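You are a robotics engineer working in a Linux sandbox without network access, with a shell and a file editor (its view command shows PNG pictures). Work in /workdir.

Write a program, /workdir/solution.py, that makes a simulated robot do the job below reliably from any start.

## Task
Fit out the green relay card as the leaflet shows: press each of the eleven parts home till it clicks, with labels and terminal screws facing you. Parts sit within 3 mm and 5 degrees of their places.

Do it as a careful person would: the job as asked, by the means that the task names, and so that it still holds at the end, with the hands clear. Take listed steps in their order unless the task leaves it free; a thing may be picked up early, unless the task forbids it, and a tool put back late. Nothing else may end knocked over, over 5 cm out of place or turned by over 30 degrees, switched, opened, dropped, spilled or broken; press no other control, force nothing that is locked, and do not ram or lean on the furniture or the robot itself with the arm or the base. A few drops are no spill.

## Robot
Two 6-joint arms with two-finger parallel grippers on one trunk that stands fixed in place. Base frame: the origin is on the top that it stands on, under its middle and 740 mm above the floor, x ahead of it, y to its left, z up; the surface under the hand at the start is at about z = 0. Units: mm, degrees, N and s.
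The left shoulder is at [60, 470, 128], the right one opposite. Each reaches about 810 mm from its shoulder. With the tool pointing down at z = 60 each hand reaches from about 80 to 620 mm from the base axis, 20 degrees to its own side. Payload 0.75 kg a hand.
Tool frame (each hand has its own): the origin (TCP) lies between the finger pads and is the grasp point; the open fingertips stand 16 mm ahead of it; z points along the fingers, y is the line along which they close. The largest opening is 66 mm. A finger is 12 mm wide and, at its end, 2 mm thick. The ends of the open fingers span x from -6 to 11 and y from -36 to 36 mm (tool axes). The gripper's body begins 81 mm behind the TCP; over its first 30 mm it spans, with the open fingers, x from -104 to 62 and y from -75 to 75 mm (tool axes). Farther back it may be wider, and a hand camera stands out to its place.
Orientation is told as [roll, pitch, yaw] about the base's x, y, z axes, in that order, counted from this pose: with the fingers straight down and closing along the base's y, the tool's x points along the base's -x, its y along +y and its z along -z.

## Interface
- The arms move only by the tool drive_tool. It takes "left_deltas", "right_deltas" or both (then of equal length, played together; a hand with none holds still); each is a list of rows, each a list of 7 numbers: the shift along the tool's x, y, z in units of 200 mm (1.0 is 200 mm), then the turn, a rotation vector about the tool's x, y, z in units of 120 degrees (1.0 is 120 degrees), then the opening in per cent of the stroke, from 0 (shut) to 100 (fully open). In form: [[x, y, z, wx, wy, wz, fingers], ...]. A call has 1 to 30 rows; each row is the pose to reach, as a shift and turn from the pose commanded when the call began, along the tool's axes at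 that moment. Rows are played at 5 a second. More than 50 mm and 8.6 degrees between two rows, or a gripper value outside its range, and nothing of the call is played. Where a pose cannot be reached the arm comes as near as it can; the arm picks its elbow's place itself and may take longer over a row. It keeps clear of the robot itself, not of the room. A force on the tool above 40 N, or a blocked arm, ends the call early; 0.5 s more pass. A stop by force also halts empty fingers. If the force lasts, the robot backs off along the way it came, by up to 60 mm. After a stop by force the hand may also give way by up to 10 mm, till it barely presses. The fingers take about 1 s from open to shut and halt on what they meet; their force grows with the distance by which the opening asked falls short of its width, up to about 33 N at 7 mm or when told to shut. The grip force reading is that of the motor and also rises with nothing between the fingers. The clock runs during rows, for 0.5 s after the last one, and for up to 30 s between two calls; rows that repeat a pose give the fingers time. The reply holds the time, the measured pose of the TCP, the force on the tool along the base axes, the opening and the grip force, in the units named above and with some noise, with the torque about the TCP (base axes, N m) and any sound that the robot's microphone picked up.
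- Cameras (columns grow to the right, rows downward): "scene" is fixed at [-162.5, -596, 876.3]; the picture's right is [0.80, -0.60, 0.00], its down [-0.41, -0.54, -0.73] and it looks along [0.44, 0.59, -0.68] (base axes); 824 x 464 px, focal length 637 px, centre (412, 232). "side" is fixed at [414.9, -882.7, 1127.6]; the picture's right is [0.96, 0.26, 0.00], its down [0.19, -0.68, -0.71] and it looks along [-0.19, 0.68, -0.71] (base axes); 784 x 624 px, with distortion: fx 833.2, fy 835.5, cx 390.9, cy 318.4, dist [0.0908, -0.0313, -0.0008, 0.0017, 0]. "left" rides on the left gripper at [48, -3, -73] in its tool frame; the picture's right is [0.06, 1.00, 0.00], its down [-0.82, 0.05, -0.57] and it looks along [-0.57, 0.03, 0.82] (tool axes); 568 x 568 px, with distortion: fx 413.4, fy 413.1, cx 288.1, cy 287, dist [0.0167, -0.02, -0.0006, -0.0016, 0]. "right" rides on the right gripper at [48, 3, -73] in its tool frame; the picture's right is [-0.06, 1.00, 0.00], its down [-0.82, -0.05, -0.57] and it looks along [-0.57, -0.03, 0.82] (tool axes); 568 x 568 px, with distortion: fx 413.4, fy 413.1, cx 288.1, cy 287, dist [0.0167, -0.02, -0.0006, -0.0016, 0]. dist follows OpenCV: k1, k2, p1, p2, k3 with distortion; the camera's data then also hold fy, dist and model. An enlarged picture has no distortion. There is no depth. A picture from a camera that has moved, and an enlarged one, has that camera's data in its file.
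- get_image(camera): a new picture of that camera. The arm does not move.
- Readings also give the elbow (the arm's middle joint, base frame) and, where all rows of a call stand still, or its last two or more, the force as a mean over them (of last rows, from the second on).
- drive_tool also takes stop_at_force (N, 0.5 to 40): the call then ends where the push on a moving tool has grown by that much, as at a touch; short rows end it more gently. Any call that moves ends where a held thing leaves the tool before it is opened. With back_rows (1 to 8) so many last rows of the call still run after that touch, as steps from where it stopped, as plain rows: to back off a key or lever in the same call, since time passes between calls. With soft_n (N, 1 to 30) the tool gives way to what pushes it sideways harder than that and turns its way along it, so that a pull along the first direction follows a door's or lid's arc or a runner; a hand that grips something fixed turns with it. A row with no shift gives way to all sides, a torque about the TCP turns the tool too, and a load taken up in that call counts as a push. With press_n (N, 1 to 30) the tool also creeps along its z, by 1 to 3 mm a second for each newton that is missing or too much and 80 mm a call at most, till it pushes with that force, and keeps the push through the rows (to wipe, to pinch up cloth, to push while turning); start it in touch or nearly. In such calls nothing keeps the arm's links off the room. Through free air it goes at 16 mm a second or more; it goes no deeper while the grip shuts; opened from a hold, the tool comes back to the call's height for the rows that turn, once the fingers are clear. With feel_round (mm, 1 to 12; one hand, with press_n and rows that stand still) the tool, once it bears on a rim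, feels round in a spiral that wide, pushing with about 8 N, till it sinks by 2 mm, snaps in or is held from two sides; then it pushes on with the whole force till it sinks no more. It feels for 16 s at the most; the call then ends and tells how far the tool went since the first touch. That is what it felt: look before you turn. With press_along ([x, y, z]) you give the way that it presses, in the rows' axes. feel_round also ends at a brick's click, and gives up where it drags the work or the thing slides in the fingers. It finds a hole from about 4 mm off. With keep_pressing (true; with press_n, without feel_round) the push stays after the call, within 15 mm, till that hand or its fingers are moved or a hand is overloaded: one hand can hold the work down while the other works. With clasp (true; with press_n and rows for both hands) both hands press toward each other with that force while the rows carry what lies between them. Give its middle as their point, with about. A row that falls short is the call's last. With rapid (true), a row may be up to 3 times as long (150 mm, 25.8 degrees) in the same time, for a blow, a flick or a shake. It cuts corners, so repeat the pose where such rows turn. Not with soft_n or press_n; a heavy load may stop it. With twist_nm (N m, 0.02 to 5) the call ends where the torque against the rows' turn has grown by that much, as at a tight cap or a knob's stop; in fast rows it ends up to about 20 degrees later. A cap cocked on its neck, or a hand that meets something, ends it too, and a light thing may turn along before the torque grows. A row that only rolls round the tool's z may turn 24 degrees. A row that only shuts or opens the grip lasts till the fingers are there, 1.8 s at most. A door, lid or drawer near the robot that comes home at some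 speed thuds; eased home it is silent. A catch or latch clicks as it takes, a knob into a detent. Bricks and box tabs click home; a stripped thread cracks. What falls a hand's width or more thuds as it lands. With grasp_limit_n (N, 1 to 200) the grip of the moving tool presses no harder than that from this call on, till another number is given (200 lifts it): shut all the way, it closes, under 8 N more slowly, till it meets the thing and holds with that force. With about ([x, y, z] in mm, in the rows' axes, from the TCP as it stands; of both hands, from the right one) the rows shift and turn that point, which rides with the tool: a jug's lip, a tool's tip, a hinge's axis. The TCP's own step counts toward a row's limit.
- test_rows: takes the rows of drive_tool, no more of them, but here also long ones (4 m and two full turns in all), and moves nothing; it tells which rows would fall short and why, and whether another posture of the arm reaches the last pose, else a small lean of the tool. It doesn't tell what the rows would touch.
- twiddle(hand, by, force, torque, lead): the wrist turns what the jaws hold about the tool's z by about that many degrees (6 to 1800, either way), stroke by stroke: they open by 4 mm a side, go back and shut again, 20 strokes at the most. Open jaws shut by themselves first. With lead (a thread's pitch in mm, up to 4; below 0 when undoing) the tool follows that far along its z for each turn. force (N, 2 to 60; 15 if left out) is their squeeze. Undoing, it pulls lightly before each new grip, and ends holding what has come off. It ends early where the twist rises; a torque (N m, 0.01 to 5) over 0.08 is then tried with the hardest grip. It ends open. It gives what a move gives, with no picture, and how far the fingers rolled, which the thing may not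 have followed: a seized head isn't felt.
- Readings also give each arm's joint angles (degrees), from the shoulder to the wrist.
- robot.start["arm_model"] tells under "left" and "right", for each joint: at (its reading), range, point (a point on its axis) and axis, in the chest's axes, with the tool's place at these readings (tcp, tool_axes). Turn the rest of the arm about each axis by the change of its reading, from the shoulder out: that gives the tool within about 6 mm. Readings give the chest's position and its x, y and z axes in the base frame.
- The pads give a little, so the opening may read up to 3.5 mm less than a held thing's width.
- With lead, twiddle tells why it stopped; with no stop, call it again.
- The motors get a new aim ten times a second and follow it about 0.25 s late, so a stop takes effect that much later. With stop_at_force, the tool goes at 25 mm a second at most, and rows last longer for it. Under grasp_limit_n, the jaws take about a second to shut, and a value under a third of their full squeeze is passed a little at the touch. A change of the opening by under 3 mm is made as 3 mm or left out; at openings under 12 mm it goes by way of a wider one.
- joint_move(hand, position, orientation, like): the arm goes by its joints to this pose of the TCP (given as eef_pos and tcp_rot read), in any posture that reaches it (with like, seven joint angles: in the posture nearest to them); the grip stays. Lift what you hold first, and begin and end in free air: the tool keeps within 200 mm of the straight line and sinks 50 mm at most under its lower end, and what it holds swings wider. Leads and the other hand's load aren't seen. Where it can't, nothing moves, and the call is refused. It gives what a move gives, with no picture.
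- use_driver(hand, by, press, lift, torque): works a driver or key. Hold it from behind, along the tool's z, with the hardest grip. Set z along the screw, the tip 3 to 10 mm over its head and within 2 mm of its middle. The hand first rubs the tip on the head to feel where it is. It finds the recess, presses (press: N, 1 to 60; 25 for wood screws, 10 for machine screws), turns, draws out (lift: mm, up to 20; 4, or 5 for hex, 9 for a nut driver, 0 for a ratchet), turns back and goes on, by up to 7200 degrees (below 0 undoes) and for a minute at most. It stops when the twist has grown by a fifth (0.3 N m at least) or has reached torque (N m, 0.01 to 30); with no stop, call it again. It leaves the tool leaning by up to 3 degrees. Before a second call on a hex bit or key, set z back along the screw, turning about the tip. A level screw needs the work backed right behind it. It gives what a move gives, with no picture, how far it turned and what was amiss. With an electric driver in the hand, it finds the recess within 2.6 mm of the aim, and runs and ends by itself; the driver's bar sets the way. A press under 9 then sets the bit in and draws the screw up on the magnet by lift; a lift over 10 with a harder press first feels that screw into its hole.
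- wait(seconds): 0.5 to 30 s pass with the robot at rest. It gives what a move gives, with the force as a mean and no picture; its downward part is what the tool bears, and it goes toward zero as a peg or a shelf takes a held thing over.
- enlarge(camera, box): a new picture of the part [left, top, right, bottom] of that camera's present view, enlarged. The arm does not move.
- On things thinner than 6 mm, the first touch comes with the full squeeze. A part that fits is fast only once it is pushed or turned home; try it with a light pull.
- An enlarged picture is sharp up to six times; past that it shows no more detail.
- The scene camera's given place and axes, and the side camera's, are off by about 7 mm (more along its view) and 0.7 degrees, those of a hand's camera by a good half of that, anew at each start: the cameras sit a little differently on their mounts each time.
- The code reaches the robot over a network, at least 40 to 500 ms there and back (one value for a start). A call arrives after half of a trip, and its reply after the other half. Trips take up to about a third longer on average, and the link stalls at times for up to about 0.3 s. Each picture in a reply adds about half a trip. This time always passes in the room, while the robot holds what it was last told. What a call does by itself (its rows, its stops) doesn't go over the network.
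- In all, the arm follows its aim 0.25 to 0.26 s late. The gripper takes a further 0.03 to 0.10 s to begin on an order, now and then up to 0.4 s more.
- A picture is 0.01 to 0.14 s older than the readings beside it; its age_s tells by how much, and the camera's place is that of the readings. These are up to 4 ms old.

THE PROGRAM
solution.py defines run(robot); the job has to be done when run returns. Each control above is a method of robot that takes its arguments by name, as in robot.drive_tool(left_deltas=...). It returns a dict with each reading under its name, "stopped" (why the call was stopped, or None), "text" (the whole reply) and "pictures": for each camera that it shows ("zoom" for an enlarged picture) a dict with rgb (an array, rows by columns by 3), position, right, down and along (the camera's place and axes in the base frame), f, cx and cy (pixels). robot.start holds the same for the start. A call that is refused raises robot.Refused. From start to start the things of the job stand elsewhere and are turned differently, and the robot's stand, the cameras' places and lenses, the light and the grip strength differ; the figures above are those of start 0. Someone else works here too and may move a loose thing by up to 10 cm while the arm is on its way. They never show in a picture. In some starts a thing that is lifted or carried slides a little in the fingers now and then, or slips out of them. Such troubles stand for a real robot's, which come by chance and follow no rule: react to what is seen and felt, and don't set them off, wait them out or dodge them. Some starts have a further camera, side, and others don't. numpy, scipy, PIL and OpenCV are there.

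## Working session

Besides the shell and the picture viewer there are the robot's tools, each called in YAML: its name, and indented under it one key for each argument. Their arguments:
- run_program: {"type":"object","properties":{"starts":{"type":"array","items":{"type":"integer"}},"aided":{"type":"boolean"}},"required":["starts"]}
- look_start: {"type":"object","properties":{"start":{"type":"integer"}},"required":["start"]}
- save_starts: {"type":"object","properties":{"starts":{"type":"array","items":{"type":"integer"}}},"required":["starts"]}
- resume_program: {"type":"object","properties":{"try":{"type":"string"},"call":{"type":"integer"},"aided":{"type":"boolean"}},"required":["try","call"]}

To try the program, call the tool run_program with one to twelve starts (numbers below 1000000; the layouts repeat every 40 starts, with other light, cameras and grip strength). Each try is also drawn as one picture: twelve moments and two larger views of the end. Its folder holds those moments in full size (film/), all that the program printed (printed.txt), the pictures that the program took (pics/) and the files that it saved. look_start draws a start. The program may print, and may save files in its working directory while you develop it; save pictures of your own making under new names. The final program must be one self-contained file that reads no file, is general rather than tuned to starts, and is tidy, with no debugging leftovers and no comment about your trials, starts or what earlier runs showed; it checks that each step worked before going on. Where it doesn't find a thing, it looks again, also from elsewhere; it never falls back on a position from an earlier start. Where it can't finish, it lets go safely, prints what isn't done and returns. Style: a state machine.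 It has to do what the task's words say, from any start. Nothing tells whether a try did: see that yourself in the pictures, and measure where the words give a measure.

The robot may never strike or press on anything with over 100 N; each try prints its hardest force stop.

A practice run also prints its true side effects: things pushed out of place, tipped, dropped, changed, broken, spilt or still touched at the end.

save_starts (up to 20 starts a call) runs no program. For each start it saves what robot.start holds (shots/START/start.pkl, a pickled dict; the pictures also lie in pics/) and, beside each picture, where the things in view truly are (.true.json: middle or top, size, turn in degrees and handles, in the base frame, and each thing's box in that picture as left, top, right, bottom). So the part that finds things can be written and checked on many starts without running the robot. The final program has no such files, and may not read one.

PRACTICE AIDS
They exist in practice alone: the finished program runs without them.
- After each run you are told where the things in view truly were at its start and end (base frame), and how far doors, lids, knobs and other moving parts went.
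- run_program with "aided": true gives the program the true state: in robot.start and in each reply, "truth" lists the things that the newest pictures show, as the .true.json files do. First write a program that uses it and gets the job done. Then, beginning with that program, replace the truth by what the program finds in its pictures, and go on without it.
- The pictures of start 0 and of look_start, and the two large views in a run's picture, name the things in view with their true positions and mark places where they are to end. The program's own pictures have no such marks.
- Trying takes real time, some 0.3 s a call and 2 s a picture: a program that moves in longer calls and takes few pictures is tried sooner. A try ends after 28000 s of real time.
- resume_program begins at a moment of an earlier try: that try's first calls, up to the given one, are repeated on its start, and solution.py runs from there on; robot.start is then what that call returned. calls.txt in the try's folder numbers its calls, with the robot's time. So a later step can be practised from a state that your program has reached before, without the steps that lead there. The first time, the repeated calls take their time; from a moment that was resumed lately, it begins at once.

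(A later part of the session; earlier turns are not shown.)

```bash
cd /workdir; cat src/s70_bench.py src/s66_detect.py; cat dev/live.py dev/ed.py dev/ins.sh dev/tr.sh dev/pl.sh dev/lg.sh; cat src/devlog.py
```

```text
from s66_detect import *


# ---------------------------------------------------------------- the work place

CELLS = np.array([(x, y, 5.0) for x in range(0, 561, 28) for y in range(-370, 561, 28)])


def as_shape(blocks):
    """Boxes round these blocks, for telling what they hide."""
    return Shape([box(0, 0, *(2 * (b.half[:2] + b.rounding)), -b.half[2], b.half[2], 'black').moved(b.frame)
                  if not b.rounding else cylinder(0, 0, b.rounding, -b.half[2], b.half[2], 'black').moved(b.frame)
                  for b in blocks])


class Bench:
    """What is known of the work place, and how the hands get about in it."""

    def __init__(self, robot):
        self.arms = self.left, self.right = [Arm(robot, side) for side in ('left', 'right')]
        self.left.other, self.right.other = self.right, self.left
        self.calibration = Calibration(self.arms)
        self.things, self.refuted = [], []
        self.parts = [Part(kind.shape, None, kind, seat) for kind in KINDS for seat in kind.seats]
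        self.stand = [rod((0, 0, 0), (0, 0, 38), 52), rod((0, 0, 38), (0, 0, 110), 42),
                      rod((0, 0, 90), (-140, 0, 600), 28)]
        for arm in self.arms:
            self.stand += [rod(arm.foot, arm.foot + 22 * EZ, 110), rod(arm.foot, arm.foot + 160 * EZ, 70)]
        self.out = set(self.arms)

    @property
    def card(self):
        return self.calibration.card

    def arm_blocks(self, arm):
        tool, joints, _ = arm.linkage.chain(arm.joints)
        return [rod(joints[1], joints[2], 60), rod(joints[2], joints[3], 50),
                Block(tool @ shift(-25, 0, -110), np.array([90, 75, 127]))]

    def known(self, without=None):
        """The things whose places are known."""
        things = self.things + self.parts + ([] if self.card is None else [Thing(CARD, self.card)])
        return [thing for thing in things if thing is not without and thing.frame is not None]

    def fixed_blocks(self, without=None):
        return self.stand + [block for thing in self.known(without) for block in blocks_of(thing.shape, thing.frame)]

    def blocks(self, arm, without=None):
        """Everything that an arm has to keep clear of."""
        return arm.barred + self.arm_blocks(arm.other) + self.fixed_blocks(without)

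    def go(self, arm, goal, load=None):
        """Takes a hand, with the thing that it holds, to a pose in free air; the other one makes way."""
        self.park(arm.other)
        self.out.add(arm)
        self.follow(arm, goal, load)

    def follow(self, arm, goal, load=None):
        points = hand_balls(max(arm.gap, arm.opening))
        if load:
            points = np.vstack([points, balls(apply(load.frame, grid_points(load.shape.low, load.shape.high, 14)), 0)])
        arm.local_offsets = np.zeros(6)
        stopped = arm.drive(route(arm, goal, points, self.blocks(arm)))
        if stopped:
            raise Trouble('the hand was stopped on its way: ' + stopped)
        arm.jump(goal)

    def park(self, arm):
        if arm in self.out:
            self.follow(arm, home_pose(arm))
            self.out.remove(arm)

    def look(self, arm, points=None, border=10):
        shot = arm.look(points, border)
        shoulder, elbow = arm.linkage.chain(arm.joints)[1][1:3]
        robot = self.stand + self.arm_blocks(arm.other) + [rod(shoulder, elbow, 45)]
        shot.blockers.append((as_shape(robot), np.eye(4), 0))
        return shot

    def register(self, shot, load=None):
        """Corrects where the hand is by as much of the card as a shot shows.  Gives whether any did."""
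        hiding = [(part.shape, part.frame, 2) for part in self.parts if part.frame is not None]
        hiding += [(load.shape, shot.tool @ load.frame, 3)] if load else []
        view = View(shot.camera, shot.pictures, shot.blockers + hiding)
        fit = fit_shape([view], CARD, self.card, [6, 4, 2, 1, 0.7], 1.5, belief(3, 0.7 * DEG))
        DEV('register', q=fit.quality, support=fit.support, tool=difference(self.card @ inv(fit.frame) @ shot.tool, shot.tool))
        if fit.quality < 0.6 or fit.support < 60:
            return False
        shot.arm.anchor(shot, self.card @ inv(fit.frame))
        return True

    def free_outlooks(self, arm, *arguments):
        tools = outlooks(arm, *arguments)
        return tools[clearance(tools, hand_balls(FULL_GAP)[::3], self.blocks(arm)) > 25]

    def effort(self, arm, tools):
        """About how many seconds the arm needs to get to these poses."""
        return (np.abs(arm.linkage.solve(tools) - arm.joints) * (2.5, 2.5, 2, 2, 2, 1.8)).max(-1)

    def calibrate(self, arm, count):
        """Looks at the card in postures that differ as much as may be.  Gives the shots."""
        shots, postures, seen = [], [], 0
        for attempt in range(count + 6):
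            ahead = (260, (60, -90, 210)[attempt % 3], 0)
            tools = self.free_outlooks(arm, ahead if self.card is None else self.card[:3, 3],
                                       330 if arm is self.right or not seen else 260, (0, 15, 30, 42), 12)
            joints = arm.linkage.solve(tools)
            novelty = np.min([norm(joints - posture) for posture in postures] + [np.full(len(tools), 1.5)], 0)
            steepness = -(tools @ arm.mount)[:, 2, 2]
            best = np.argmax(novelty + 2 * steepness - 0.15 * self.effort(arm, tools))
            postures.append(joints[best])
            self.go(arm, tools[best])
            shots.append(self.look(arm))
            if not self.calibration.has_mount(arm):
                self.calibration.find_mount(arm, shots[-1])
            fit = find_card(arm.placed(shots[-1]), self.card)
            if fit:
                arm.balance = colour_balance(shots[-1], fit.frame)
                for shot in shots:
                    shot.pictures[0].set_balance(arm.balance)
                self.calibration.add(shots[-1], fit)
                seen += 1
            if seen == count:
                return shots
        raise Trouble('the card was not found')

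    def sight(self, arm, cameras, cells):
        """How well (0 to 1) each camera pose shows each cell of the table."""
        steps = (np.arange(24) - 11.5) / 18
        rays = unit(np.dstack([*np.meshgrid(steps, steps, indexing='ij'), np.ones((24, 24))])).reshape(-1, 3)
        free = np.isinf(finger_shape(FULL_GAP).cast(arm.mount[:3, 3], rays @ arm.mount[:3, :3].T, 4)[0]).reshape(24, 24)
        free[[0, -1]] = free[:, [0, -1]] = False
        toward = cells - cameras[:, None, :3, 3]
        seen = toward @ cameras[:, :3, :3]
        at = np.clip(seen[..., :2] / np.maximum(seen[..., 2:], 1) * 18 + 12, 0, 23).astype(int)
        return (free[at[..., 0], at[..., 1]] * np.clip((480 - norm(seen)) / 90, 0, 1)
                * np.clip((-unit(toward)[..., 2] - 0.6) / 0.2, 0, 1))

    def scan(self, arm, cells, need):
        """Yields shots of the table till the cells are seen as well as they need to be."""
        self.park(arm.other)
        targets = np.unique(np.round(cells[need > 0.3] / 90) * 90, axis=0)
        tools = self.free_outlooks(arm, targets, 320, (0, 22))
        sights = self.sight(arm, tools @ arm.mount, cells)
        need = need.copy()
        while len(tools) and (sights @ need).max() > 6:
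            best = np.argmax(sights @ need / (8 + self.effort(arm, tools)))
            self.go(arm, tools[best])
            shot = self.look(arm)
            need *= 1 - sights[best] * np.where(shot.unhidden(cells), 1, 0.7)
            yield shot
from s65_find import *


# ---------------------------------------------------------------- finding parts

LYING = belief((6, 6, 1.5), (1.5 * DEG, 1.5 * DEG, 15 * DEG))
ANYHOW = belief(10, 15 * DEG)


def among(shot, things, middle, radius):
    """A shot as a view in which these things may hide what lies within radius of middle."""
    eye = shot.camera[:3, 3]
    near = [thing for thing in things
            if norm(np.cross(thing.middle - eye, unit(middle - eye))) < thing.shape.radius + radius]
    return View(shot.camera, shot.pictures, shot.blockers + [(thing.shape, thing.frame, -0.3) for thing in near])


def corner_map(logs, weights, sigma):
    """Where a picture has edges in more than one direction."""
    du, dv = (cv2.Sobel(logs, cv2.CV_32F, *order, scale=1 / 8) for order in ((1, 0), (0, 1)))
    products = np.dstack([dot(du, du), dot(du, dv), dot(dv, dv)])
    energy = products[..., 0] + products[..., 2]
    strong = np.maximum(energy - 4 * np.median(energy), 0) / (energy + 1e-9)
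    uu, uv, vv = cv2.split(cv2.GaussianBlur(products * (weights * strong / (energy + 0.003))[..., None], (0, 0), sigma))
    return 4 * (uu + vv - np.hypot(uu - vv, 2 * uv))


class Lookout:
    """Tells where a shot shows something that the known things do not account for."""

    def __init__(self, shot, things):
        self.shot, picture = shot, shot.pictures[0]
        steps = np.arange(0.5, picture.size[0] - 1, 2)
        grid = np.stack(np.meshgrid(steps, steps), -1)
        self.logs = np.log(picture.sample(grid, 1.4) + DARK_FLOOR)
        self.rays = unit(np.dstack([(grid - picture.centre) / picture.f, np.ones(grid.shape[:2])])) @ shot.camera[:3, :3].T
        self.points = shot.camera[:3, 3] + self.rays * (shot.camera[2, 3] - 10) / np.maximum(-self.rays[..., 2:], 0.01)
        self.clearness = (np.clip((560 - norm(self.points - shot.camera[:3, 3])) / 400, 0, 1) * -self.rays[..., 2]) ** 0.3
        self.weights = ((self.points[..., :2] > TABLE[0]) & (self.points[..., :2] < TABLE[1])).all(-1).astype(np.float32)
        self.expected = np.full(grid.shape[:2], UNKNOWN)
        for shape, frame, margin in shot.blockers:
            self.blank(Thing(shape, frame), margin + 1)
        for thing in things:
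            if thing.shape in (CARD, HOLDER, TRAY):
                self.expected = np.minimum(self.expected, self.render(thing, 0))
            else:
                self.blank(thing, 3 + 0.04 * thing.shape.radius)

    def render(self, thing, margin):
        rays = self.rays[1::3, 1::3]
        hit = thing.shape.cast(apply(inv(thing.frame), self.shot.camera[:3, 3]),
                               rays.reshape(-1, 3) @ thing.frame[:3, :3], margin, False)[1]
        return cv2.resize(thing.shape.colours[hit].reshape(rays.shape[:2]).astype(np.uint8),
                          self.weights.shape, interpolation=cv2.INTER_NEAREST)

    def blank(self, thing, margin):
        self.weights *= self.render(thing, margin) == UNKNOWN

    def hints(self, kind):
        """Places where a part of this kind may lie: their promise, this shot and the point."""
        if kind.colour:
            alike = likeness(LOG_PALETTE, COLOUR[kind.colour]) > 0.2
            alike[UNKNOWN] = False
        else:
            alike = np.arange(UNKNOWN + 1) < UNKNOWN
        weights = self.weights * (1 - 0.9 * cv2.dilate(alike[self.expected].astype(np.float32), np.ones((7, 7))))
        sigma = 0.3 * kind.shape.radius
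        if kind.colour:
            suits = likeness(self.logs, COLOUR[kind.colour], 0.5) ** 2
            promise = cv2.GaussianBlur(suits * weights, (0, 0), sigma) * np.sqrt(np.maximum(
                corner_map(self.logs, self.weights * cv2.dilate(suits, np.ones((5, 5))), sigma), 0))
        else:
            promise = corner_map(self.logs, weights, sigma)
        size = 2 * int(sigma) + 1
        peaks = (promise == cv2.dilate(promise, np.ones((size, size)))) & (promise > 0.02)
        whole = cv2.GaussianBlur(self.weights, (0, 0), 1.5 * sigma, borderType=cv2.BORDER_CONSTANT)
        return [(value, self.shot, point) for value, point in zip((promise * self.clearness * whole ** 2)[peaks], self.points[peaks])]


def standing(down):
    """Axes that point this direction of a thing straight down."""
    return Rotation.align_vectors([-EZ], [down])[0].as_matrix()


def spread_directions(count):
    heights = (2 * np.arange(count) + 1) / count - 1
    angles = np.arange(count) * np.pi * (3 - np.sqrt(5))
    return np.c_[np.sqrt(1 - heights[:, None] ** 2) * np.c_[np.cos(angles), np.sin(angles)], heights]


def guesses(view, kind, point, radius, downs, floor):
    """The poses, along the line of sight to point, in which a kind's outline suits a view best."""
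    shape, eye = kind.shape, view.camera[:3, 3]
    heights = floor + ((shape.corners - shape.middle) @ np.transpose(downs)).max(0)
    middles = eye + np.outer(eye[2] - heights, point - eye) / (eye[2] - point[2])
    grain = max(shape.radius / 28, 0.9 * norm(point - eye) / view.pictures[0].f)
    window = Window(view, view.pictures[0], middles[heights.argmax()], 1.15 * shape.radius + radius + 3, grain)
    found = []
    for down, middle in zip(downs, middles):
        upright = pose(standing(down)) @ shift(-shape.middle)
        turned = sorted((window.match(shape, pose(rot(EZ * yaw), middle) @ upright, radius)
                         for yaw in np.arange(0, 360, 12) * DEG), key=lambda entry: -entry[0])
        found += [(score - 0.015 * min(rank, 5), frame) for rank, (score, frame) in enumerate(turned)]
    return [frame for _, frame in distinct(kind, found, 7)]


def distinct(kind, ways, count):
    """The best few of these rated poses that differ in how the part is turned."""
    best = []
    for rating, frame in sorted(ways, key=lambda way: -way[0]):
        if len(best) < count and all(kind.gap(frame, other)[1] > 28 * DEG for _, other in best):
            best.append((rating, frame))
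    return best


def rated(views, kind, start, prior, showing=4.5):
    """A rating (0 to 1) and the pose for a part fitted to views that should show so many radii of its edges."""
    shape, spacing = kind.shape, kind.shape.radius / 16
    frame = fit_shape(views, shape, start, [4, 3, 2, 1.5], spacing, prior).frame
    fits = [fit_shape([view], shape, frame, [2.5, 1.5, 0.8], spacing, belief(2, 1.5 * DEG)) for view in views]
    marks = np.array([fit.quality for fit in fits])
    if shape.opaque.any():
        marks += 0.35 * ([view.colour_match(shape, fit.frame, kind.colour) for view, fit in zip(views, fits)] - marks)
    seen = np.array([fit.support / max(fit.quality, 0.01) for fit in fits])
    unusual = 0.08 * (frame[2, 2] < -0.9)
    rating = marks @ seen / max(seen.sum(), showing * shape.radius * len(views)) - unusual
    return rating, fit_shape(views, shape, fits[0].frame, [1.5, 0.8], spacing, prior, start).frame if len(views) == 1 else frame


def readings(views, kind, point, radius, downs, floor=0.0):
    """The ways in which a part may lie near point, with their ratings, the best one first."""
    ways = [rated(views, kind, frame, ANYHOW if floor else LYING)
            for frame in guesses(views[0], kind, point, radius, downs, floor)]
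    loose = [rated(views, kind, frame, ANYHOW) for _, frame in distinct(kind, ways, 3)]
    return distinct(kind, ways + [(rating - 0.04, frame) for rating, frame in loose], 4)


def best_views(shots, things, middle, radius, count):
    """The views that show a place best."""
    probes = middle + radius * 0.7 * spread_directions(12) * (1, 1, 0.3)
    views = [among(shot, things, middle, radius + 10) for shot in shots]
    worth = np.array([view.colours(probes)[1].mean() ** 2 / norm(view.camera[:3, 3] - middle) for view in views])
    return [views[index] for index in np.argsort(-worth)[:count] if worth[index] > 0.5 * worth.max()]


def floor_at(things, point):
    """The height of what lies under a point."""
    above = np.r_[point[:2], 60]
    return max([0] + [60 - thing.shape.cast(apply(inv(thing.frame), above), -thing.frame[None, 2, :3])[0][0]
                      for thing in things if thing.shape in (CARD, HOLDER, TRAY)])


def fits_in(kind, frame, blocks):
    """Whether a part could lie there: low down on something, and not inside anything."""
    shape = kind.shape
    points = np.vstack([shape.corners, shape.middle + 0.5 * (shape.corners - shape.middle), shape.middle])
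    return -9 < clearance(frame, balls(points, 0), blocks)[0] < 9 and apply(frame, points)[:, 2].min() < 33


def candidates(lookouts, things, blocks, kind, wanted):
    """Where parts of a kind seem to lie: ratings and poses, the best one first."""
    found, tried = [], []
    radius = kind.shape.radius
    for _, shot, point in sorted((hint for lookout in lookouts for hint in lookout.hints(kind)), key=lambda hint: -hint[0]):
        eye = shot.camera[:3, 3]
        if any(norm(np.cross(place - eye, unit(point - eye))) < reach for place, reach in tried):
            continue
        view = among(shot, things, point, 2 * radius)
        ways = readings([view], kind, point, 0.75 * radius, kind.rests(), 0.7 * floor_at(things, point))
        middle = apply(ways[0][1], kind.shape.middle)
        if ways[0][0] > 0.4:
            views = best_views([lookout.shot for lookout in lookouts], things, middle, radius, 3) or [view]
            ways = [rated(views, kind, frame, prior) for _, frame in ways[:3] for prior in (LYING, ANYHOW)]
        found.append(max(((rating * fits_in(kind, frame, blocks), frame) for rating, frame in ways), key=lambda way: way[0]))
        tried.append((middle, 1.1 * radius) if found[-1][0] > 0.62 else (point, 0.5 * radius))
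        if sum(rating > 0.76 - 0.02 * len(found) for rating, _ in found) >= wanted or len(found) > 14:
            break
    return sorted(found, key=lambda way: -way[0])
import sys; sys.path[:0]=['/workdir/dev']
import ex
from ex import *
from s90_main import *
import traceback
def save(job):
    r=job.setbacks; job.setbacks=None; checkpoint(job); job.setbacks=r
def go(robot,resume=None,until=None,tweak=None,most=12,each=5):
    if resume is None:
        r=Counted(robot,0); job=Job(r)
    elif isinstance(resume[0],int):
        b=rebuilt(resume[0]); job=Job.__new__(Job); attach(robot,b,resume[1]); b.refuted=[]
        job.__dict__.update(bench=b,state=State.CHOOSE,waiting=list(b.parts),part=None,seat=None,last_seen=None,arm=None,move=None,load=None,failures=[],picks=0,presses=0,mishaps=0)
    else:
        job=restore(*resume); attach(robot,job.bench,resume[1])
    job.setbacks=(Trouble,robot.Refused)
    if tweak: tweak(job)
    try:
        while job.state is not State.DONE and not (until and until(job)):
            save(job); job.step()
            if job.state is State.RECOVER:
                most-=1
                if job.mishaps>=each and job.part: job.mishaps=max(job.mishaps,MOST_MISHAPS)
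                if most<0: DEV('ABORT'); break
        save(job)
    except Exception:
        DEV(traceback.format_exc()); print(traceback.format_exc())
def true(arm,name):
    o=arm.robot.get_image(camera=arm.side); t=o['truth']
    if isinstance(t,dict): t=t.get('things') or [x for v in t.values() for x in (v['things'] if isinstance(v,dict) else v)]
    return ' '.join(f"T{x['centre']} yaw {x['yaw']} tilt {x['tilt']}" for x in t if name in x['name'])
def load(robot,run,n):
    job=restore(run,n); attach(robot,job.bench,n); job.setbacks=(Trouble,robot.Refused); return job
import glob,json,re
def recall(run,call,gap=None,side=None):
    """job at the last checkpoint before a call, and the shot of that call"""
    d=f'/workdir/runs/{run}'; calls=[int(l.split()[0]) for l in open(d+'/calls.txt') if 'enlarge' in l]
    files=sorted(glob.glob(d+'/pics/*_zoom.png'),key=lambda f:int(f.split('/')[-1].split('_')[0])); f=dict(zip(calls[::-1],files[::-1]))[call]
    job=restore(run,max(n for n in (int(re.findall(r'ck(\d+)',c)[0]) for c in glob.glob(d+'/ck*.pkl')) if n<call))
    info={}
    try: info=json.loads([l for l in open(d+'/looks.txt') if l.startswith(f'{call} ')][0].split(' ',1)[1])
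    except Exception: pass
    b=job.bench; a=getattr(b,side or info.get('side') or job.arm.side)
    data=json.load(open(f.replace('.png','.json'))); data['rgb']=cv2.imread(f)[:,:,::-1].copy()
    a.local_offsets=np.array(info.get('local',np.zeros(6))); a.gap=gap if gap is not None else info.get('gap',a.gap)
    a.read_joints=a.linkage.solve(camera_pose(data)@inv(a.told_mount))
    return job,a.placed(Shot(None,[Picture(data,a.balance)],arm=a,joints=a.read_joints,gap=a.gap))
_look=Arm.look
def _logged(self,*a,**k):
    s=_look(self,*a,**k)
    with open('looks.txt','a') as f: print(devlog.CALLS[0],json.dumps(dict(side=self.side,gap=self.gap,local=self.local_offsets.tolist())),file=f)
    return s
Arm.look=_logged
def remount(b):
    c=b.calibration
    for a in b.arms:
        m=c.mounts[a][0]; C=carry(m[:3,3],TIP,np.eye(3)); c.mounts[a]=m,C.T@belief(.05,.4*DEG)@C
    for _ in range(4): c.improve()
_play=Arm.play
def _played(self,aims,rest=0):
    r=_play(self,aims,rest)
    if r is None:
        with open('plays.txt','a') as f: print(devlog.CALLS[0],json.dumps(dict(side=self.side,cmd=self.linkage.solve(self.command).tolist(),read=self.read_joints.tolist(),turning=self.turning.tolist(),force=self.force.tolist(),gap=self.gap,n=len(aims),rest=rest)),file=f)
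    return r
Arm.play=_played
def sub(f,a,b,c=1):
    f='/workdir/src/'+[x for x in __import__('os').listdir('/workdir/src') if x.startswith(f)][0] if '/' not in f else f
    s=open(f).read(); assert a in s,(f,a); open(f,'w').write(s.replace(a,b,c))
def between(f,a,b,new):
    f='/workdir/src/'+[x for x in __import__('os').listdir('/workdir/src') if x.startswith(f)][0] if '/' not in f else f
    s=open(f).read(); i=s.index(a); j=s.index(b,i) if b else len(s); open(f,'w').write(s[:i]+new+s[j:])
#!/bin/bash
# insertion lines: run, part regex
bash /workdir/dev/pl.sh $1 "$2" | grep -E "===|move .*True|enter|rocked|press |SOUND|TROUBLE" | sed -E 's/gap=.*//; s/move ([lr])[a-z]* [0-9.]* True (\[[^]]*\]) .*/MOVE \1 \2/; s/SOUND heard: //; s/ \| [^]]*\]/]/2; s/the hand was stopped//; s/; the commanded.*//' | awk '/===|MOVE|enter|TROUBLE/{printf "\n%s",$0;next} {$1=""; gsub(/ \| [^]]*\]/,"]"); sub(/ F\[.*/,""); printf "%s",$0}' | sed -E 's/rocked/r/g; s/press /p/g; s/\.0 \[/[/g'
#!/bin/bash
# context before each trouble: run, lines before
for d in /workdir/runs/$1*; do echo "=== $d"; grep -v -E "snap [0-9]+ |== (CHOOSE|SEARCH|ENTER|PRESS |RELEASE|VERIFY|RECOVER|SET_DOWN|BACK|INSP|PICK|CARRY)|lifted|register q=0.00" $d/log.txt | sed -E 's/^ *[0-9]+ //; s/stopped=None//; s/trim=\[[^]]*\] //; s/support=[0-9.]+//; s/terminal block/t/; s/the hand was stopped//' | grep -B${2:-5} -A${3:-0} -E "TROUBLE|Traceback" | cut -c1-135; done
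#!/bin/bash
# log of one part: run, part regex
for d in /workdir/runs/$1*; do echo "=== $d"; awk -v p="$2" '/== /{f=($0~p)} f' $d/log.txt | grep -v -E "== |register|lifted|spotted|pressed|snap [0-9]+ (inspect|pregrasp|seat)" | sed -E 's/^ *[0-9]+ //; s/stopped=None//; s/ +/ /g; s/force=/F/; s/moved=.*//; s/width=.*//; s/further=//; s/\.([0-9])[0-9]\b/.\1/g; s/terminal block/t/' | awk '/snap [0-9]+ held/{printf " {%s}",$3;next} {printf "\n%s",$0}' | cut -c1-${3:-125}; echo; done
#!/bin/bash
# short log of runs
for d in /workdir/runs/$1*; do echo "=== $d"; grep -v -E "snap [0-9]+ |== (CHOOSE|SEARCH|ENTER|PRESS |RELEASE|VERIFY|RECOVER|SET_DOWN)|register|lifted|spotted" $d/log.txt | sed -E 's/^ *[0-9]+ //; s/stopped=None//; s/trim=\[0.00 0.00 0.00\] //' | cut -c1-${2:-150}; done
import numpy as np,time,cv2
T0=time.time(); N=[0]; ON=[True]; CALLS=[0]
def fmt(v):
    if isinstance(v,np.ndarray) or isinstance(v,(list,tuple)) and v and isinstance(v[0],(float,np.floating)):
        v=np.array(v,float)
        if v.shape==(4,4): v=np.r_[v[:3,3],cv2.Rodrigues(v[:3,:3].copy())[0].ravel()]
        if v.shape==(6,): v=v*[1,1,1,57.3,57.3,57.3]; return '['+' '.join(f'{x:.1f}' for x in v[:3])+' | '+' '.join(f'{x:.1f}' for x in v[3:])+']'
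        return '['+' '.join(f'{x:.2f}' if abs(x)<2 else f'{x:.1f}' for x in v.ravel())+']'
    return f'{v:.2f}' if isinstance(v,(float,np.floating)) else str(v)
def DEV(*a,**k):
    if ON[0]:
        with open('log.txt','a') as f: print(f'{time.time()-T0:4.0f} #{CALLS[0]}',*map(fmt,a),*(f'{n}={fmt(v)}' for n,v in k.items()),file=f)
def SNAP(tag,view,shape,frame):
    if not ON[0]: return
    import ex
    N[0]+=1; cv2.imwrite(f'x{N[0]:03d}_{tag.split()[0]}.jpg',ex.crop(view,[(shape,frame)],380,half=1.35*shape.radius+8,label=f'{N[0]} {tag}')); DEV('   snap',N[0],tag)
```

```bash
cd /workdir/dev; bash ins.sh 030 "fuse" | cut -c1-330 | head -80
```

```text
=== /workdir/runs/030_start41
#103 MOVE l [-14.1 0.0 23.9 | 169.2 0.0 61.6]
#119 enter [2.5 -0.6 6.7 | 0.4 -0.7 -0.5] F[-2.3 4.7 10.4] r [3.7 -0.5 4.2] r [4.3 -0.5 2.5]
#127 enter [0.1 -0.3 4.0 | 0.0 -0.2 -0.1] F[-2.6 3.6 6.4] r [0.9 -0.5 1.7] p3[-0.1 -0.0 -0.6] snap p8[-0.0 0.0 -4.3]
#142 TROUBLE it no longer lies as it did
#145 TROUBLE it is not where it was thought to be
#170 MOVE r [-14.1 0.0 23.9 | 169.2 0.0 61.6]
#185 enter [-0.3 0.1 4.6 | -0.1 0.0 0.3] F[-0.8 -2.8 6.9] r [-0.4 -0.2 2.6] p3[-0.0 0.0 -0.0] p8[-0.1 -0.1 -0.6] p12[0.0 -0.4 -1.3]
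#194 enter [0.5 0.8 4.7 | -0.1 -0.5 0.2] F[-0.4 -0.5 3.1] r [1.6 2.4 4.7] r [3.0 3.4 4.9]
#201 enter [1.9 -0.7 4.7 | -0.1 -0.2 0.1] F[0.5 0.0 3.7] r [2.9 -2.0 4.7] r [4.2 -1.8 4.8]
#207 enter [-0.5 -0.6 6.0 | 0.1 -0.4 0.2] F[-0.9 -3.3 8.1] r [-0.7 -0.6 3.8] p3[0.1 0.3 -0.0] p8[0.0 0.1 -1.8] snap p12[-0.0 -0.5 -6.3]
#218 MOVE r [-2.4 0.0 34.7 | 0.0 160.0 0.0]
#232 enter [0.0 1.4 10.6 | 0.0 -0.2 0.1] F[-0.5 2.2 4.2] r [-0.6 2.4 3.0] p11[-0.3 -0.4 -1.9] p16[-0.6 -0.5 -1.9] snap p20[-0.3 -0.1 -2.7]
=== /workdir/runs/030_start48
#84 TROUBLE it no longer lies as it did
#87 TROUBLE it is not where it was thought to be
#114 MOVE l [-14.1 0.0 23.9 | 169.2 0.0 61.6]
#131 enter [-0.4 0.3 5.0 | -0.2 0.1 -0.1] F[-0.2 -0.8 5.9] r [-1.2 0.3 3.3] p3[-0.0 -0.0 -0.0] p8[0.0 -2.8 -2.1]
#141 enter [0.8 0.1 7.9 | -0.2 -0.0 0.1] F[-0.9 0.6 11.8] r [0.8 -0.1 6.8]
#146 enter [1.4 -0.0 7.0 | -0.2 -0.0 0.2] F[-1.6 1.1 11.1] snap r [1.1 0.0 4.1]
#175 MOVE r [-14.1 0.0 23.9 | 169.2 0.0 61.6]
#192 enter [0.8 1.2 5.0 | 0.1 -0.5 -0.2] F[-0.5 -0.3 5.0] r [1.1 1.5 4.0] p3[-0.0 -0.0 0.0] p8[0.0 -0.1 -1.5] snap p12[0.0 -2.8 -6.2]
#206 MOVE l [3.5 0.0 34.5 | 0.0 180.0 0.0]
#221 enter [-0.2 -0.4 8.3 | -0.0 -0.0 -0.2] F[0.5 -0.6 1.2] r [-0.7 -0.7 2.8] snap p11[0.2 -0.3 -3.3]
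=== /workdir/runs/030_start55
#85 MOVE r [-14.1 0.0 23.9 | 169.2 0.0 61.6]
#99 enter [0.4 -0.2 6.5 | -0.2 -0.7 0.1] F[-0.8 -1.3 5.0] r [0.3 -0.4 5.5] r [0.4 -0.4 4.1] p3[0.0 0.0 -0.0] p8[-0.1 0.1 -0.8] snap p12[-0.0 -1.2 -5.0]
#130 MOVE r [-14.1 0.0 23.9 | 169.2 0.0 61.6]
#145 enter [0.5 -0.6 6.2 | -0.1 -0.3 -0.3] F[0.2 -1.9 4.9] r [0.4 -0.5 5.6] r [0.4 -0.5 5.2] p3[0.1 0.0 0.0] p8[0.0 -0.1 -1.2] snap p12[0.2 -2.0 -5.8]
#157 MOVE r [-2.4 0.0 34.7 | 0.0 160.0 0.0]
#173 enter [-0.1 -0.7 10.3 | -0.0 0.1 -0.2] F[0.7 0.8 8.4] r [-2.1 -0.6 6.7] p11[0.0 -0.4 -4.5] p16[-0.1 -0.5 -5.9] p20[-0.1 -0.5 -6.0]
#182 enter [-0.9 -0.7 4.5 | -0.0 0.5 -0.1] F[-1.9 -3.3 -0.1] r [-1.7 -0.6 3.5] p11[-0.0 -0.3 -2.5] snap p16[0.3 0.1 -3.4]
=== /workdir/runs/030_start56
#137 MOVE r [-14.1 0.0 23.9 | 169.2 0.0 61.6]
#153 enter [0.8 0.2 6.8 | -0.0 -0.5 0.0] F[-0.2 -1.2 5.2] r [0.6 0.1 6.1] r [0.4 0.5 5.5]
#162 enter [0.0 0.2 6.5 | -0.1 -0.6 0.2] F[-1.9 -3.1 5.5] r [0.1 0.2 6.0] r [0.3 0.3 4.3] p3[0.0 0.0 0.0] p8[0.1 0.0 -0.2] p12[0.0 -2.4 -3.1]
#172 TROUBLE : stopped in row 3 (right hand): the held thing left the tool
#180 MOVE l [0.0 -3.5 29.2 | 127.3 127.3 0.0]
#196 enter [0.1 0.3 5.2 | -0.2 0.0 -0.1] F[-4.0 4.0 12.1] r [-0.2 0.4 5.1] p3[0.0 -0.1 0.0] p8[-0.0 -0.1 -0.0] p12[-0.0 -0.1 -0.0]
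#205 enter [0.1 -0.1 5.2 | -0.2 -0.1 -0.0] F[-3.9 2.6 11.8] r [-0.0 0.0 5.0] p3[-0.0 -0.0 0.0] p8[-0.0 -0.1 -0.0] p12[-1.0 0.1 -1.3]
#214 enter [0.4 1.2 4.1 | -0.0 0.1 -0.4] F[-0.4 -0.2 5.9] r [-0.5 1.2 4.1] p3[-0.0 0.0 -0.0] p8[0.0 0.0 0.0] p12[-0.0 0.0 -0.0]
#222 enter [-2.4 -0.4 8.1 | -0.5 0.4 -0.4] F[-3.5 4.0 17.9] r [-3.6 -1.2 8.0]
#228 enter [-0.1 1.9 4.0 | -0.0 0.0 -0.1] F[-1.8 0.7 8.0] r [-0.3 1.8 4.0] p3[0.1 0.0 0.0] p8[0.2 0.0 -0.0] p12[0.2 0.0 -0.0]
#233 TROUBLE it does not go into its socket
#243 MOVE l [0.0 3.5 29.2 | 127.3 -127.3 0.0]
#257 enter [0.8 0.1 7.2 | 0.0 -0.2 -0.1] F[-1.8 2.7 16.9] r [1.1 0.4 7.2]
#264 enter [0.6 0.1 7.4 | 0.4 -0.1 -0.3] F[-3.2 5.2 14.1] r [3.0 0.6 7.2]
#269 enter [-0.8 1.0 7.3 | 0.5 -0.1 -0.0] F[-3.6 3.9 13.4] r [1.4 2.5 6.9]
#276 enter [2.8 3.0 6.9 | 0.7 -0.5 -0.2] F[-0.2 0.3 9.2] r [3.1 6.4 5.5] r [3.7 8.3 4.6]
#283 enter [0.5 -0.6 7.5 | 0.7 -0.2 -0.5] F[-4.4 3.5 14.9] r [1.1 3.7 6.6]
#285 TROUBLE it does not go into its socket
#295 MOVE l [0.0 -11.8 24.7 | -104.1 -104.1 -37.9]
#306 TROUBLE it has slid too far in the fingers
#315 MOVE l [0.0 -10.4 27.6 | -97.5 97.5 45.5]
#319 TROUBLE it no longer lies as it did
#327 TROUBLE it no longer lies as it did
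#330 TROUBLE it is not where it was thought to be
#356 MOVE r [-14.1 0.0 23.9 | 169.2 0.0 61.6]
#370 enter [0.5 0.4 5.7 | -0.1 -0.1 0.2] F[-0.6 -1.4 4.5] r [0.4 0.4 5.2] p3[0.2 0.0 -0.2] p8[0.1 -0.8 -1.8] p12[-0.2 -2.7 -4.6]
#379 TROUBLE : stopped in row 3 (right hand): the held thing left the tool
#398 TROUBLE the fingers did not get hold of it
#401 TROUBLE it is not where it was thought to be
=== /workdir/runs/030_start59
#98 MOVE r [-14.1 0.0 23.9 | 169.2 0.0 61.6]
#114 enter [1.8 -0.7 7.5 | -0.1 -0.6 -0.1] F[-0.4 0.1 6.7] r [2.7 0.1 7.2]
#120 enter [1.0 0.9 6.6 | -0.2 -0.3 0.0] F[-1.8 -2.7 7.5] r [0.8 0.0 5.7] r [1.3 0.1 4.7] p3[0.0 0.0 0.1] p8[0.1 -0.0 -0.5] p12[0.3 -1.5 -1.8]
#131 enter [1.7 -0.0 6.5 | -0.2 -0.4 0.2] F[-1.7 -3.7 6.0] r [1.6 -1.3 6.4]
#137 enter [0.3 -0.3 7.7 | 0.0 -0.6 0.0] F[-1.0 -4.9 6.4] r [-0.0 -0.1 5.7] r [-0.2 -0.1 5.3]
#146 enter [1.9 1.4 6.1 | -0.2 -0.4 0.1] F[-1.2 -1.1 9.0] r [5.0 4.1 6.2] r [5.5 4.7 6.0]
#149 TROUBLE it does not go into its socket
#180 MOVE l [-14.1 0.0 23.9 | 169.2 0.0 61.6]
#194 enter [-0.6 0.4 5.2 | -0.0 0.3 0.1] F[-1.0 0.1 7.4] r [-1.2 0.2 4.5] p3[-0.0 -0.3 -0.4] p8[-0.1 -2.3 -2.7] p12[0.0 -3.3 -4.4]
#204 enter [0.9 0.1 6.9 | -0.1 -0.0 0.0] F[-2.4 2.7 10.2] r [0.8 0.2 5.3] p3[-0.0 -0.1 -2.2] snap p8[-0.0 -0.5 -4.0]
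#224 TROUBLE the fingers did not get down beside it
#271 MOVE l [0.0 -11.8 24.7 | -104.1 -104.1 -37.9]
#285 TROUBLE it has slid too far in the fingers
#288 TROUBLE  on its way: stopped in row 5 (left hand): the held thing left the tool
#317 MOVE l [0.0 -11.8 24.7 | -104.1 -104.1 -37.9]
#329 TROUBLE it has slid too far in the fingers
```

```bash
cd /workdir/dev; bash ins.sh 030 "terminal" | cut -c1-260 | head -90
```

```text
=== /workdir/runs/030_start41
#341 MOVE r [-3.5 0.0 35.2 | 180.0 0.0 -0.0]
#356 enter [-0.1 -1.6 7.5 | -0.1 0.2 0.2] F[-1.7 -2.0 8.8] r [0.9 -2.6 3.0] r [1.2 -2.5 1.3]
#362 enter [-0.3 -1.9 7.7 | -0.0 0.2 0.1] F[-0.2 -0.6 11.7] r [1.0 -2.3 2.0] p15[-0.3 -0.5 -0.5] snap p20[-0.5 -0.1 -1.7]
#390 MOVE l [0.0 14.7 27.7 | 107.3 -107.3 33.8]
#408 enter [0.6 0.2 7.3 | -0.0 -0.1 0.2] F[-0.4 3.5 7.9] r [0.5 -0.0 7.1] r [-0.3 -0.3 1.5] snap p15[-0.2 -0.2 -1.8]
#420 MOVE r [10.1 0.0 32.2 | 0.0 -155.0 0.0]
#436 enter [-0.8 -0.2 7.9 | 0.0 0.5 0.0] F[0.0 -0.5 9.7] r [-0.6 0.7 7.7]
#442 enter [-0.8 -0.7 8.1 | -0.0 0.2 0.2] F[0.1 -2.7 8.1] r [-2.0 0.0 8.0]
#448 enter [-1.3 -0.6 7.9 | -0.1 0.3 -0.2] F[-1.2 -3.6 6.2] r [-2.0 -1.7 8.1]
#453 enter [-0.2 0.6 8.0 | 0.0 0.5 -0.1] F[-0.1 -2.0 7.7] r [-0.0 -0.1 8.1]
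#460 enter [-0.3 -1.5 7.7 | 0.1 0.1 0.2] F[-0.8 -2.3 6.4] r [-0.5 -0.9 7.6]
#462 TROUBLE it does not go into its socket
#492 MOVE l [0.0 8.7 34.4 | 122.1 -122.1 10.7]
#506 enter [0.5 -0.1 4.4 | 0.0 -0.0 0.1] F[0.1 0.1 4.8] r [-0.0 -0.3 -1.2] snap p15[-0.0 -0.1 -1.9]
=== /workdir/runs/030_start48
#325 MOVE l [2.0 0.0 35.5 | 0.0 175.0 0.0]
#340 enter [-0.5 -0.2 4.0 | -0.0 -0.2 0.1] F[0.2 -0.7 1.4] r [0.3 -0.4 0.9] snap p15[0.2 0.3 -1.1]
#349 MOVE l [4.9 0.0 34.9 | 0.0 -175.0 0.0]
#362 enter [-0.2 0.0 3.7 | -0.0 0.0 0.0] F[0.2 0.0 1.3] r [-0.0 -0.2 0.1] snap p15[0.0 -0.1 -1.4]
#373 MOVE l [3.5 0.0 35.2 | 0.0 180.0 0.0]
#390 enter [-0.1 -0.2 4.1 | -0.0 0.0 -0.1] F[-0.5 -0.6 0.9] r [-0.4 -0.4 0.1] snap p15[0.3 -0.2 -1.2]
=== /workdir/runs/030_start55
#303 MOVE r [-3.5 0.0 35.2 | 180.0 0.0 -0.0]
#317 enter [-0.4 -0.2 8.9 | -0.1 0.5 0.2] F[-1.4 -0.5 13.0] r [2.1 0.7 7.1] r [2.9 0.6 2.6]
#323 enter [-1.7 -0.8 9.1 | 0.2 0.5 0.2] F[-0.2 -1.0 13.9] r [-3.3 -1.1 8.8]
#328 enter [-1.9 -0.8 8.8 | 0.1 0.1 0.1] F[0.0 -1.2 13.4] r [-2.9 0.2 8.0]
#334 enter [1.8 0.4 4.0 | -0.1 0.1 0.2] F[0.5 0.2 1.1] r [1.6 0.3 1.4] snap p15[0.0 0.1 -1.3]
#363 MOVE l [0.0 14.7 27.7 | 107.3 -107.3 33.8]
#377 enter [0.4 -0.5 9.4 | -0.5 -0.3 0.3] F[2.0 1.1 14.0] r [0.3 1.4 2.9] p15[0.3 -0.1 -1.2] p20[0.2 -0.1 -1.3] snap p18[-0.5 0.5 -1.1]
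#402 MOVE l [0.6 0.0 35.6 | 0.0 170.0 0.0]
#418 enter [0.4 0.8 5.3 | 0.0 0.0 0.0] F[-0.1 -0.8 1.3] r [0.4 0.2 0.9] p15[-0.1 -0.0 -1.1] p20[-0.2 -0.0 -1.4] p24[-0.2 -0.0 -1.5] snap p18[-0.2 0.3 -1.1]
=== /workdir/runs/030_start56
=== /workdir/runs/030_start59
#501 MOVE r [-3.5 0.0 35.2 | 180.0 0.0 -0.0]
#514 enter [-0.5 -1.3 9.3 | -0.0 0.2 0.2] F[-1.3 -1.5 13.7] r [-1.5 -3.1 8.8]
#522 enter [-0.5 -1.4 7.6 | 0.0 0.2 0.1] F[-1.7 -2.2 14.6] r [0.3 -2.4 2.4] p15[0.2 -0.4 -0.7] snap p20[0.4 -0.5 -1.9]
#556 TROUBLE the hand may not go where it would take it
#582 MOVE l [0.0 8.7 34.4 | 122.1 -122.1 10.7]
#598 enter [-0.1 -1.2 4.1 | 0.2 0.1 -0.1] F[-1.1 -0.6 1.3] r [-0.1 -1.3 0.9] snap p15[-0.3 0.1 -1.0]
#632 MOVE l [0.0 -10.9 26.6 | -104.1 -104.1 -37.9]
#648 enter [-0.1 -0.3 7.6 | 0.2 -0.1 0.1] F[-3.6 5.2 13.5] r [-0.1 -0.3 7.5]
#653 enter [0.5 -0.5 7.5 | 0.3 -0.2 -0.0] F[-4.8 4.4 12.4] r [0.4 -0.5 7.5]
#658 enter [-0.4 -0.3 7.5 | 0.2 -0.2 0.1] F[-3.9 3.8 11.6] r [0.2 -1.2 1.9] snap p15[0.0 0.1 -1.5]
=== /workdir/runs/030_start66
#325 MOVE r [0.0 -1.1 34.0 | 127.3 127.3 0.0]
#339 enter [-0.9 -1.9 7.0 | -0.2 0.2 0.2] F[-0.4 -1.2 5.1] r [-0.3 -2.9 2.1] r [-0.3 -3.0 1.8]
#346 enter [-1.3 -1.9 7.5 | -0.2 0.3 0.1] F[-1.1 -1.1 7.1] r [-0.4 -3.0 2.3] r [-0.1 -3.0 1.2]
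#354 enter [-2.9 -1.7 8.1 | 0.1 0.2 0.2] F[-0.2 -0.4 11.4] r [-5.9 -4.1 8.1]
#361 enter [-0.1 -1.8 7.4 | -0.1 0.0 0.2] F[-0.5 0.5 7.8] r [-0.1 -3.0 1.5] r [-0.3 -3.0 1.0]
#368 enter [-0.7 -2.6 3.8 | 0.1 0.1 0.2] F[0.2 0.2 1.0] r [-0.7 -3.0 1.1] r [-0.2 -3.1 1.2]
#371 TROUBLE it does not go into its socket
#380 MOVE r [-3.5 0.0 35.2 | 180.0 0.0 -0.0]
#395 enter [-0.1 -0.5 7.1 | -0.1 0.2 -0.2] F[-0.9 -1.6 12.5] r [-0.9 -1.6 2.8] p15[-0.0 -0.1 -2.3] snap p20[0.3 0.1 -3.0]
#408 MOVE l [0.0 13.7 32.2 | 113.5 -113.5 25.2]
#425 enter [-0.1 -0.1 4.1 | -0.0 0.0 0.2] F[0.7 -0.1 0.9] r [0.2 -0.1 0.7] snap p15[0.3 -0.1 -0.9]
#436 MOVE r [2.4 0.0 35.4 | 177.3 0.0 -31.3]
#453 enter [-0.8 -1.4 5.4 | -0.2 0.3 0.0] F[-0.4 2.4 1.8] r [-0.7 -2.0 2.1] p15[-0.4 -2.3 -0.3] p20[-0.4 -2.4 -0.5] p24[-0.3 -3.9 -2.3]
#459 TROUBLE it has slid too far in the fingers
#488 MOVE l [0.0 14.7 27.7 | 107.3 -107.3 33.8]
#501 enter [0.9 -0.0 5.7 | 0.2 -0.2 -0.0] F[0.6 -0.5 7.0] r [0.7 -0.4 -0.0] snap p15[0.2 0.4 -1.0]
=== /workdir/runs/030_start70
#513 MOVE r [-3.5 0.0 35.2 | 180.0 0.0 -0.0]
#528 enter [0.4 -0.1 4.1 | 0.1 -0.2 0.2] F[0.3 0.5 1.3] r [0.5 -0.2 0.1] snap p15[0.1 0.1 -1.4]
#558 MOVE l [0.0 14.7 27.7 | 107.3 -107.3 33.8]
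#572 enter [0.4 -0.4 7.1 | 0.1 -0.3 0.1] F[-1.7 1.8 5.3] r [-0.1 -0.9 2.2] snap p15[0.1 0.2 -2.3]
#581 TROUBLE it is not where it was thought to be
#615 MOVE l [0.0 -3.9 33.1 | -122.1 -122.1 -10.7]
#620 TROUBLE it no longer lies as it did
#623 TROUBLE it is not where it was thought to be
#651 MOVE l [0.0 15.7 26.6 | 104.1 -104.1 37.9]
#666 enter [0.3 -0.1 2.5 | 0.2 0.1 0.1] F[-0.4 0.0 2.1] r [0.1 -0.4 0.9] snap p15[-0.2 -0.0 -1.1]
=== /workdir/runs/030_start74
#450 TROUBLE it is not where it was thought to be
#465 TROUBLE it is not where it was thought to be
#479 TROUBLE it is not where it was thought to be
#494 TROUBLE it is not where it was thought to be
#509 TROUBLE it no longer lies as it did
#532 MOVE l [0.0 7.3 33.6 | 124.7 -124.7 5.4]
#547 enter [-0.3 0.1 4.5 | 0.1 -0.0 -0.1] F[-0.4 0.1 1.8] r [-0.7 0.1 -0.2] snap p15[-0.0 -0.4 -1.2]
#597 MOVE l [0.0 7.3 33.6 | 124.7 -124.7 5.4]
#615 enter [-0.1 -0.1 4.5 | 0.1 -0.1 0.0] F[-0.4 0.2 0.9] r [0.4 0.2 0.3] snap p15[-0.2 0.1 -2.7]
```

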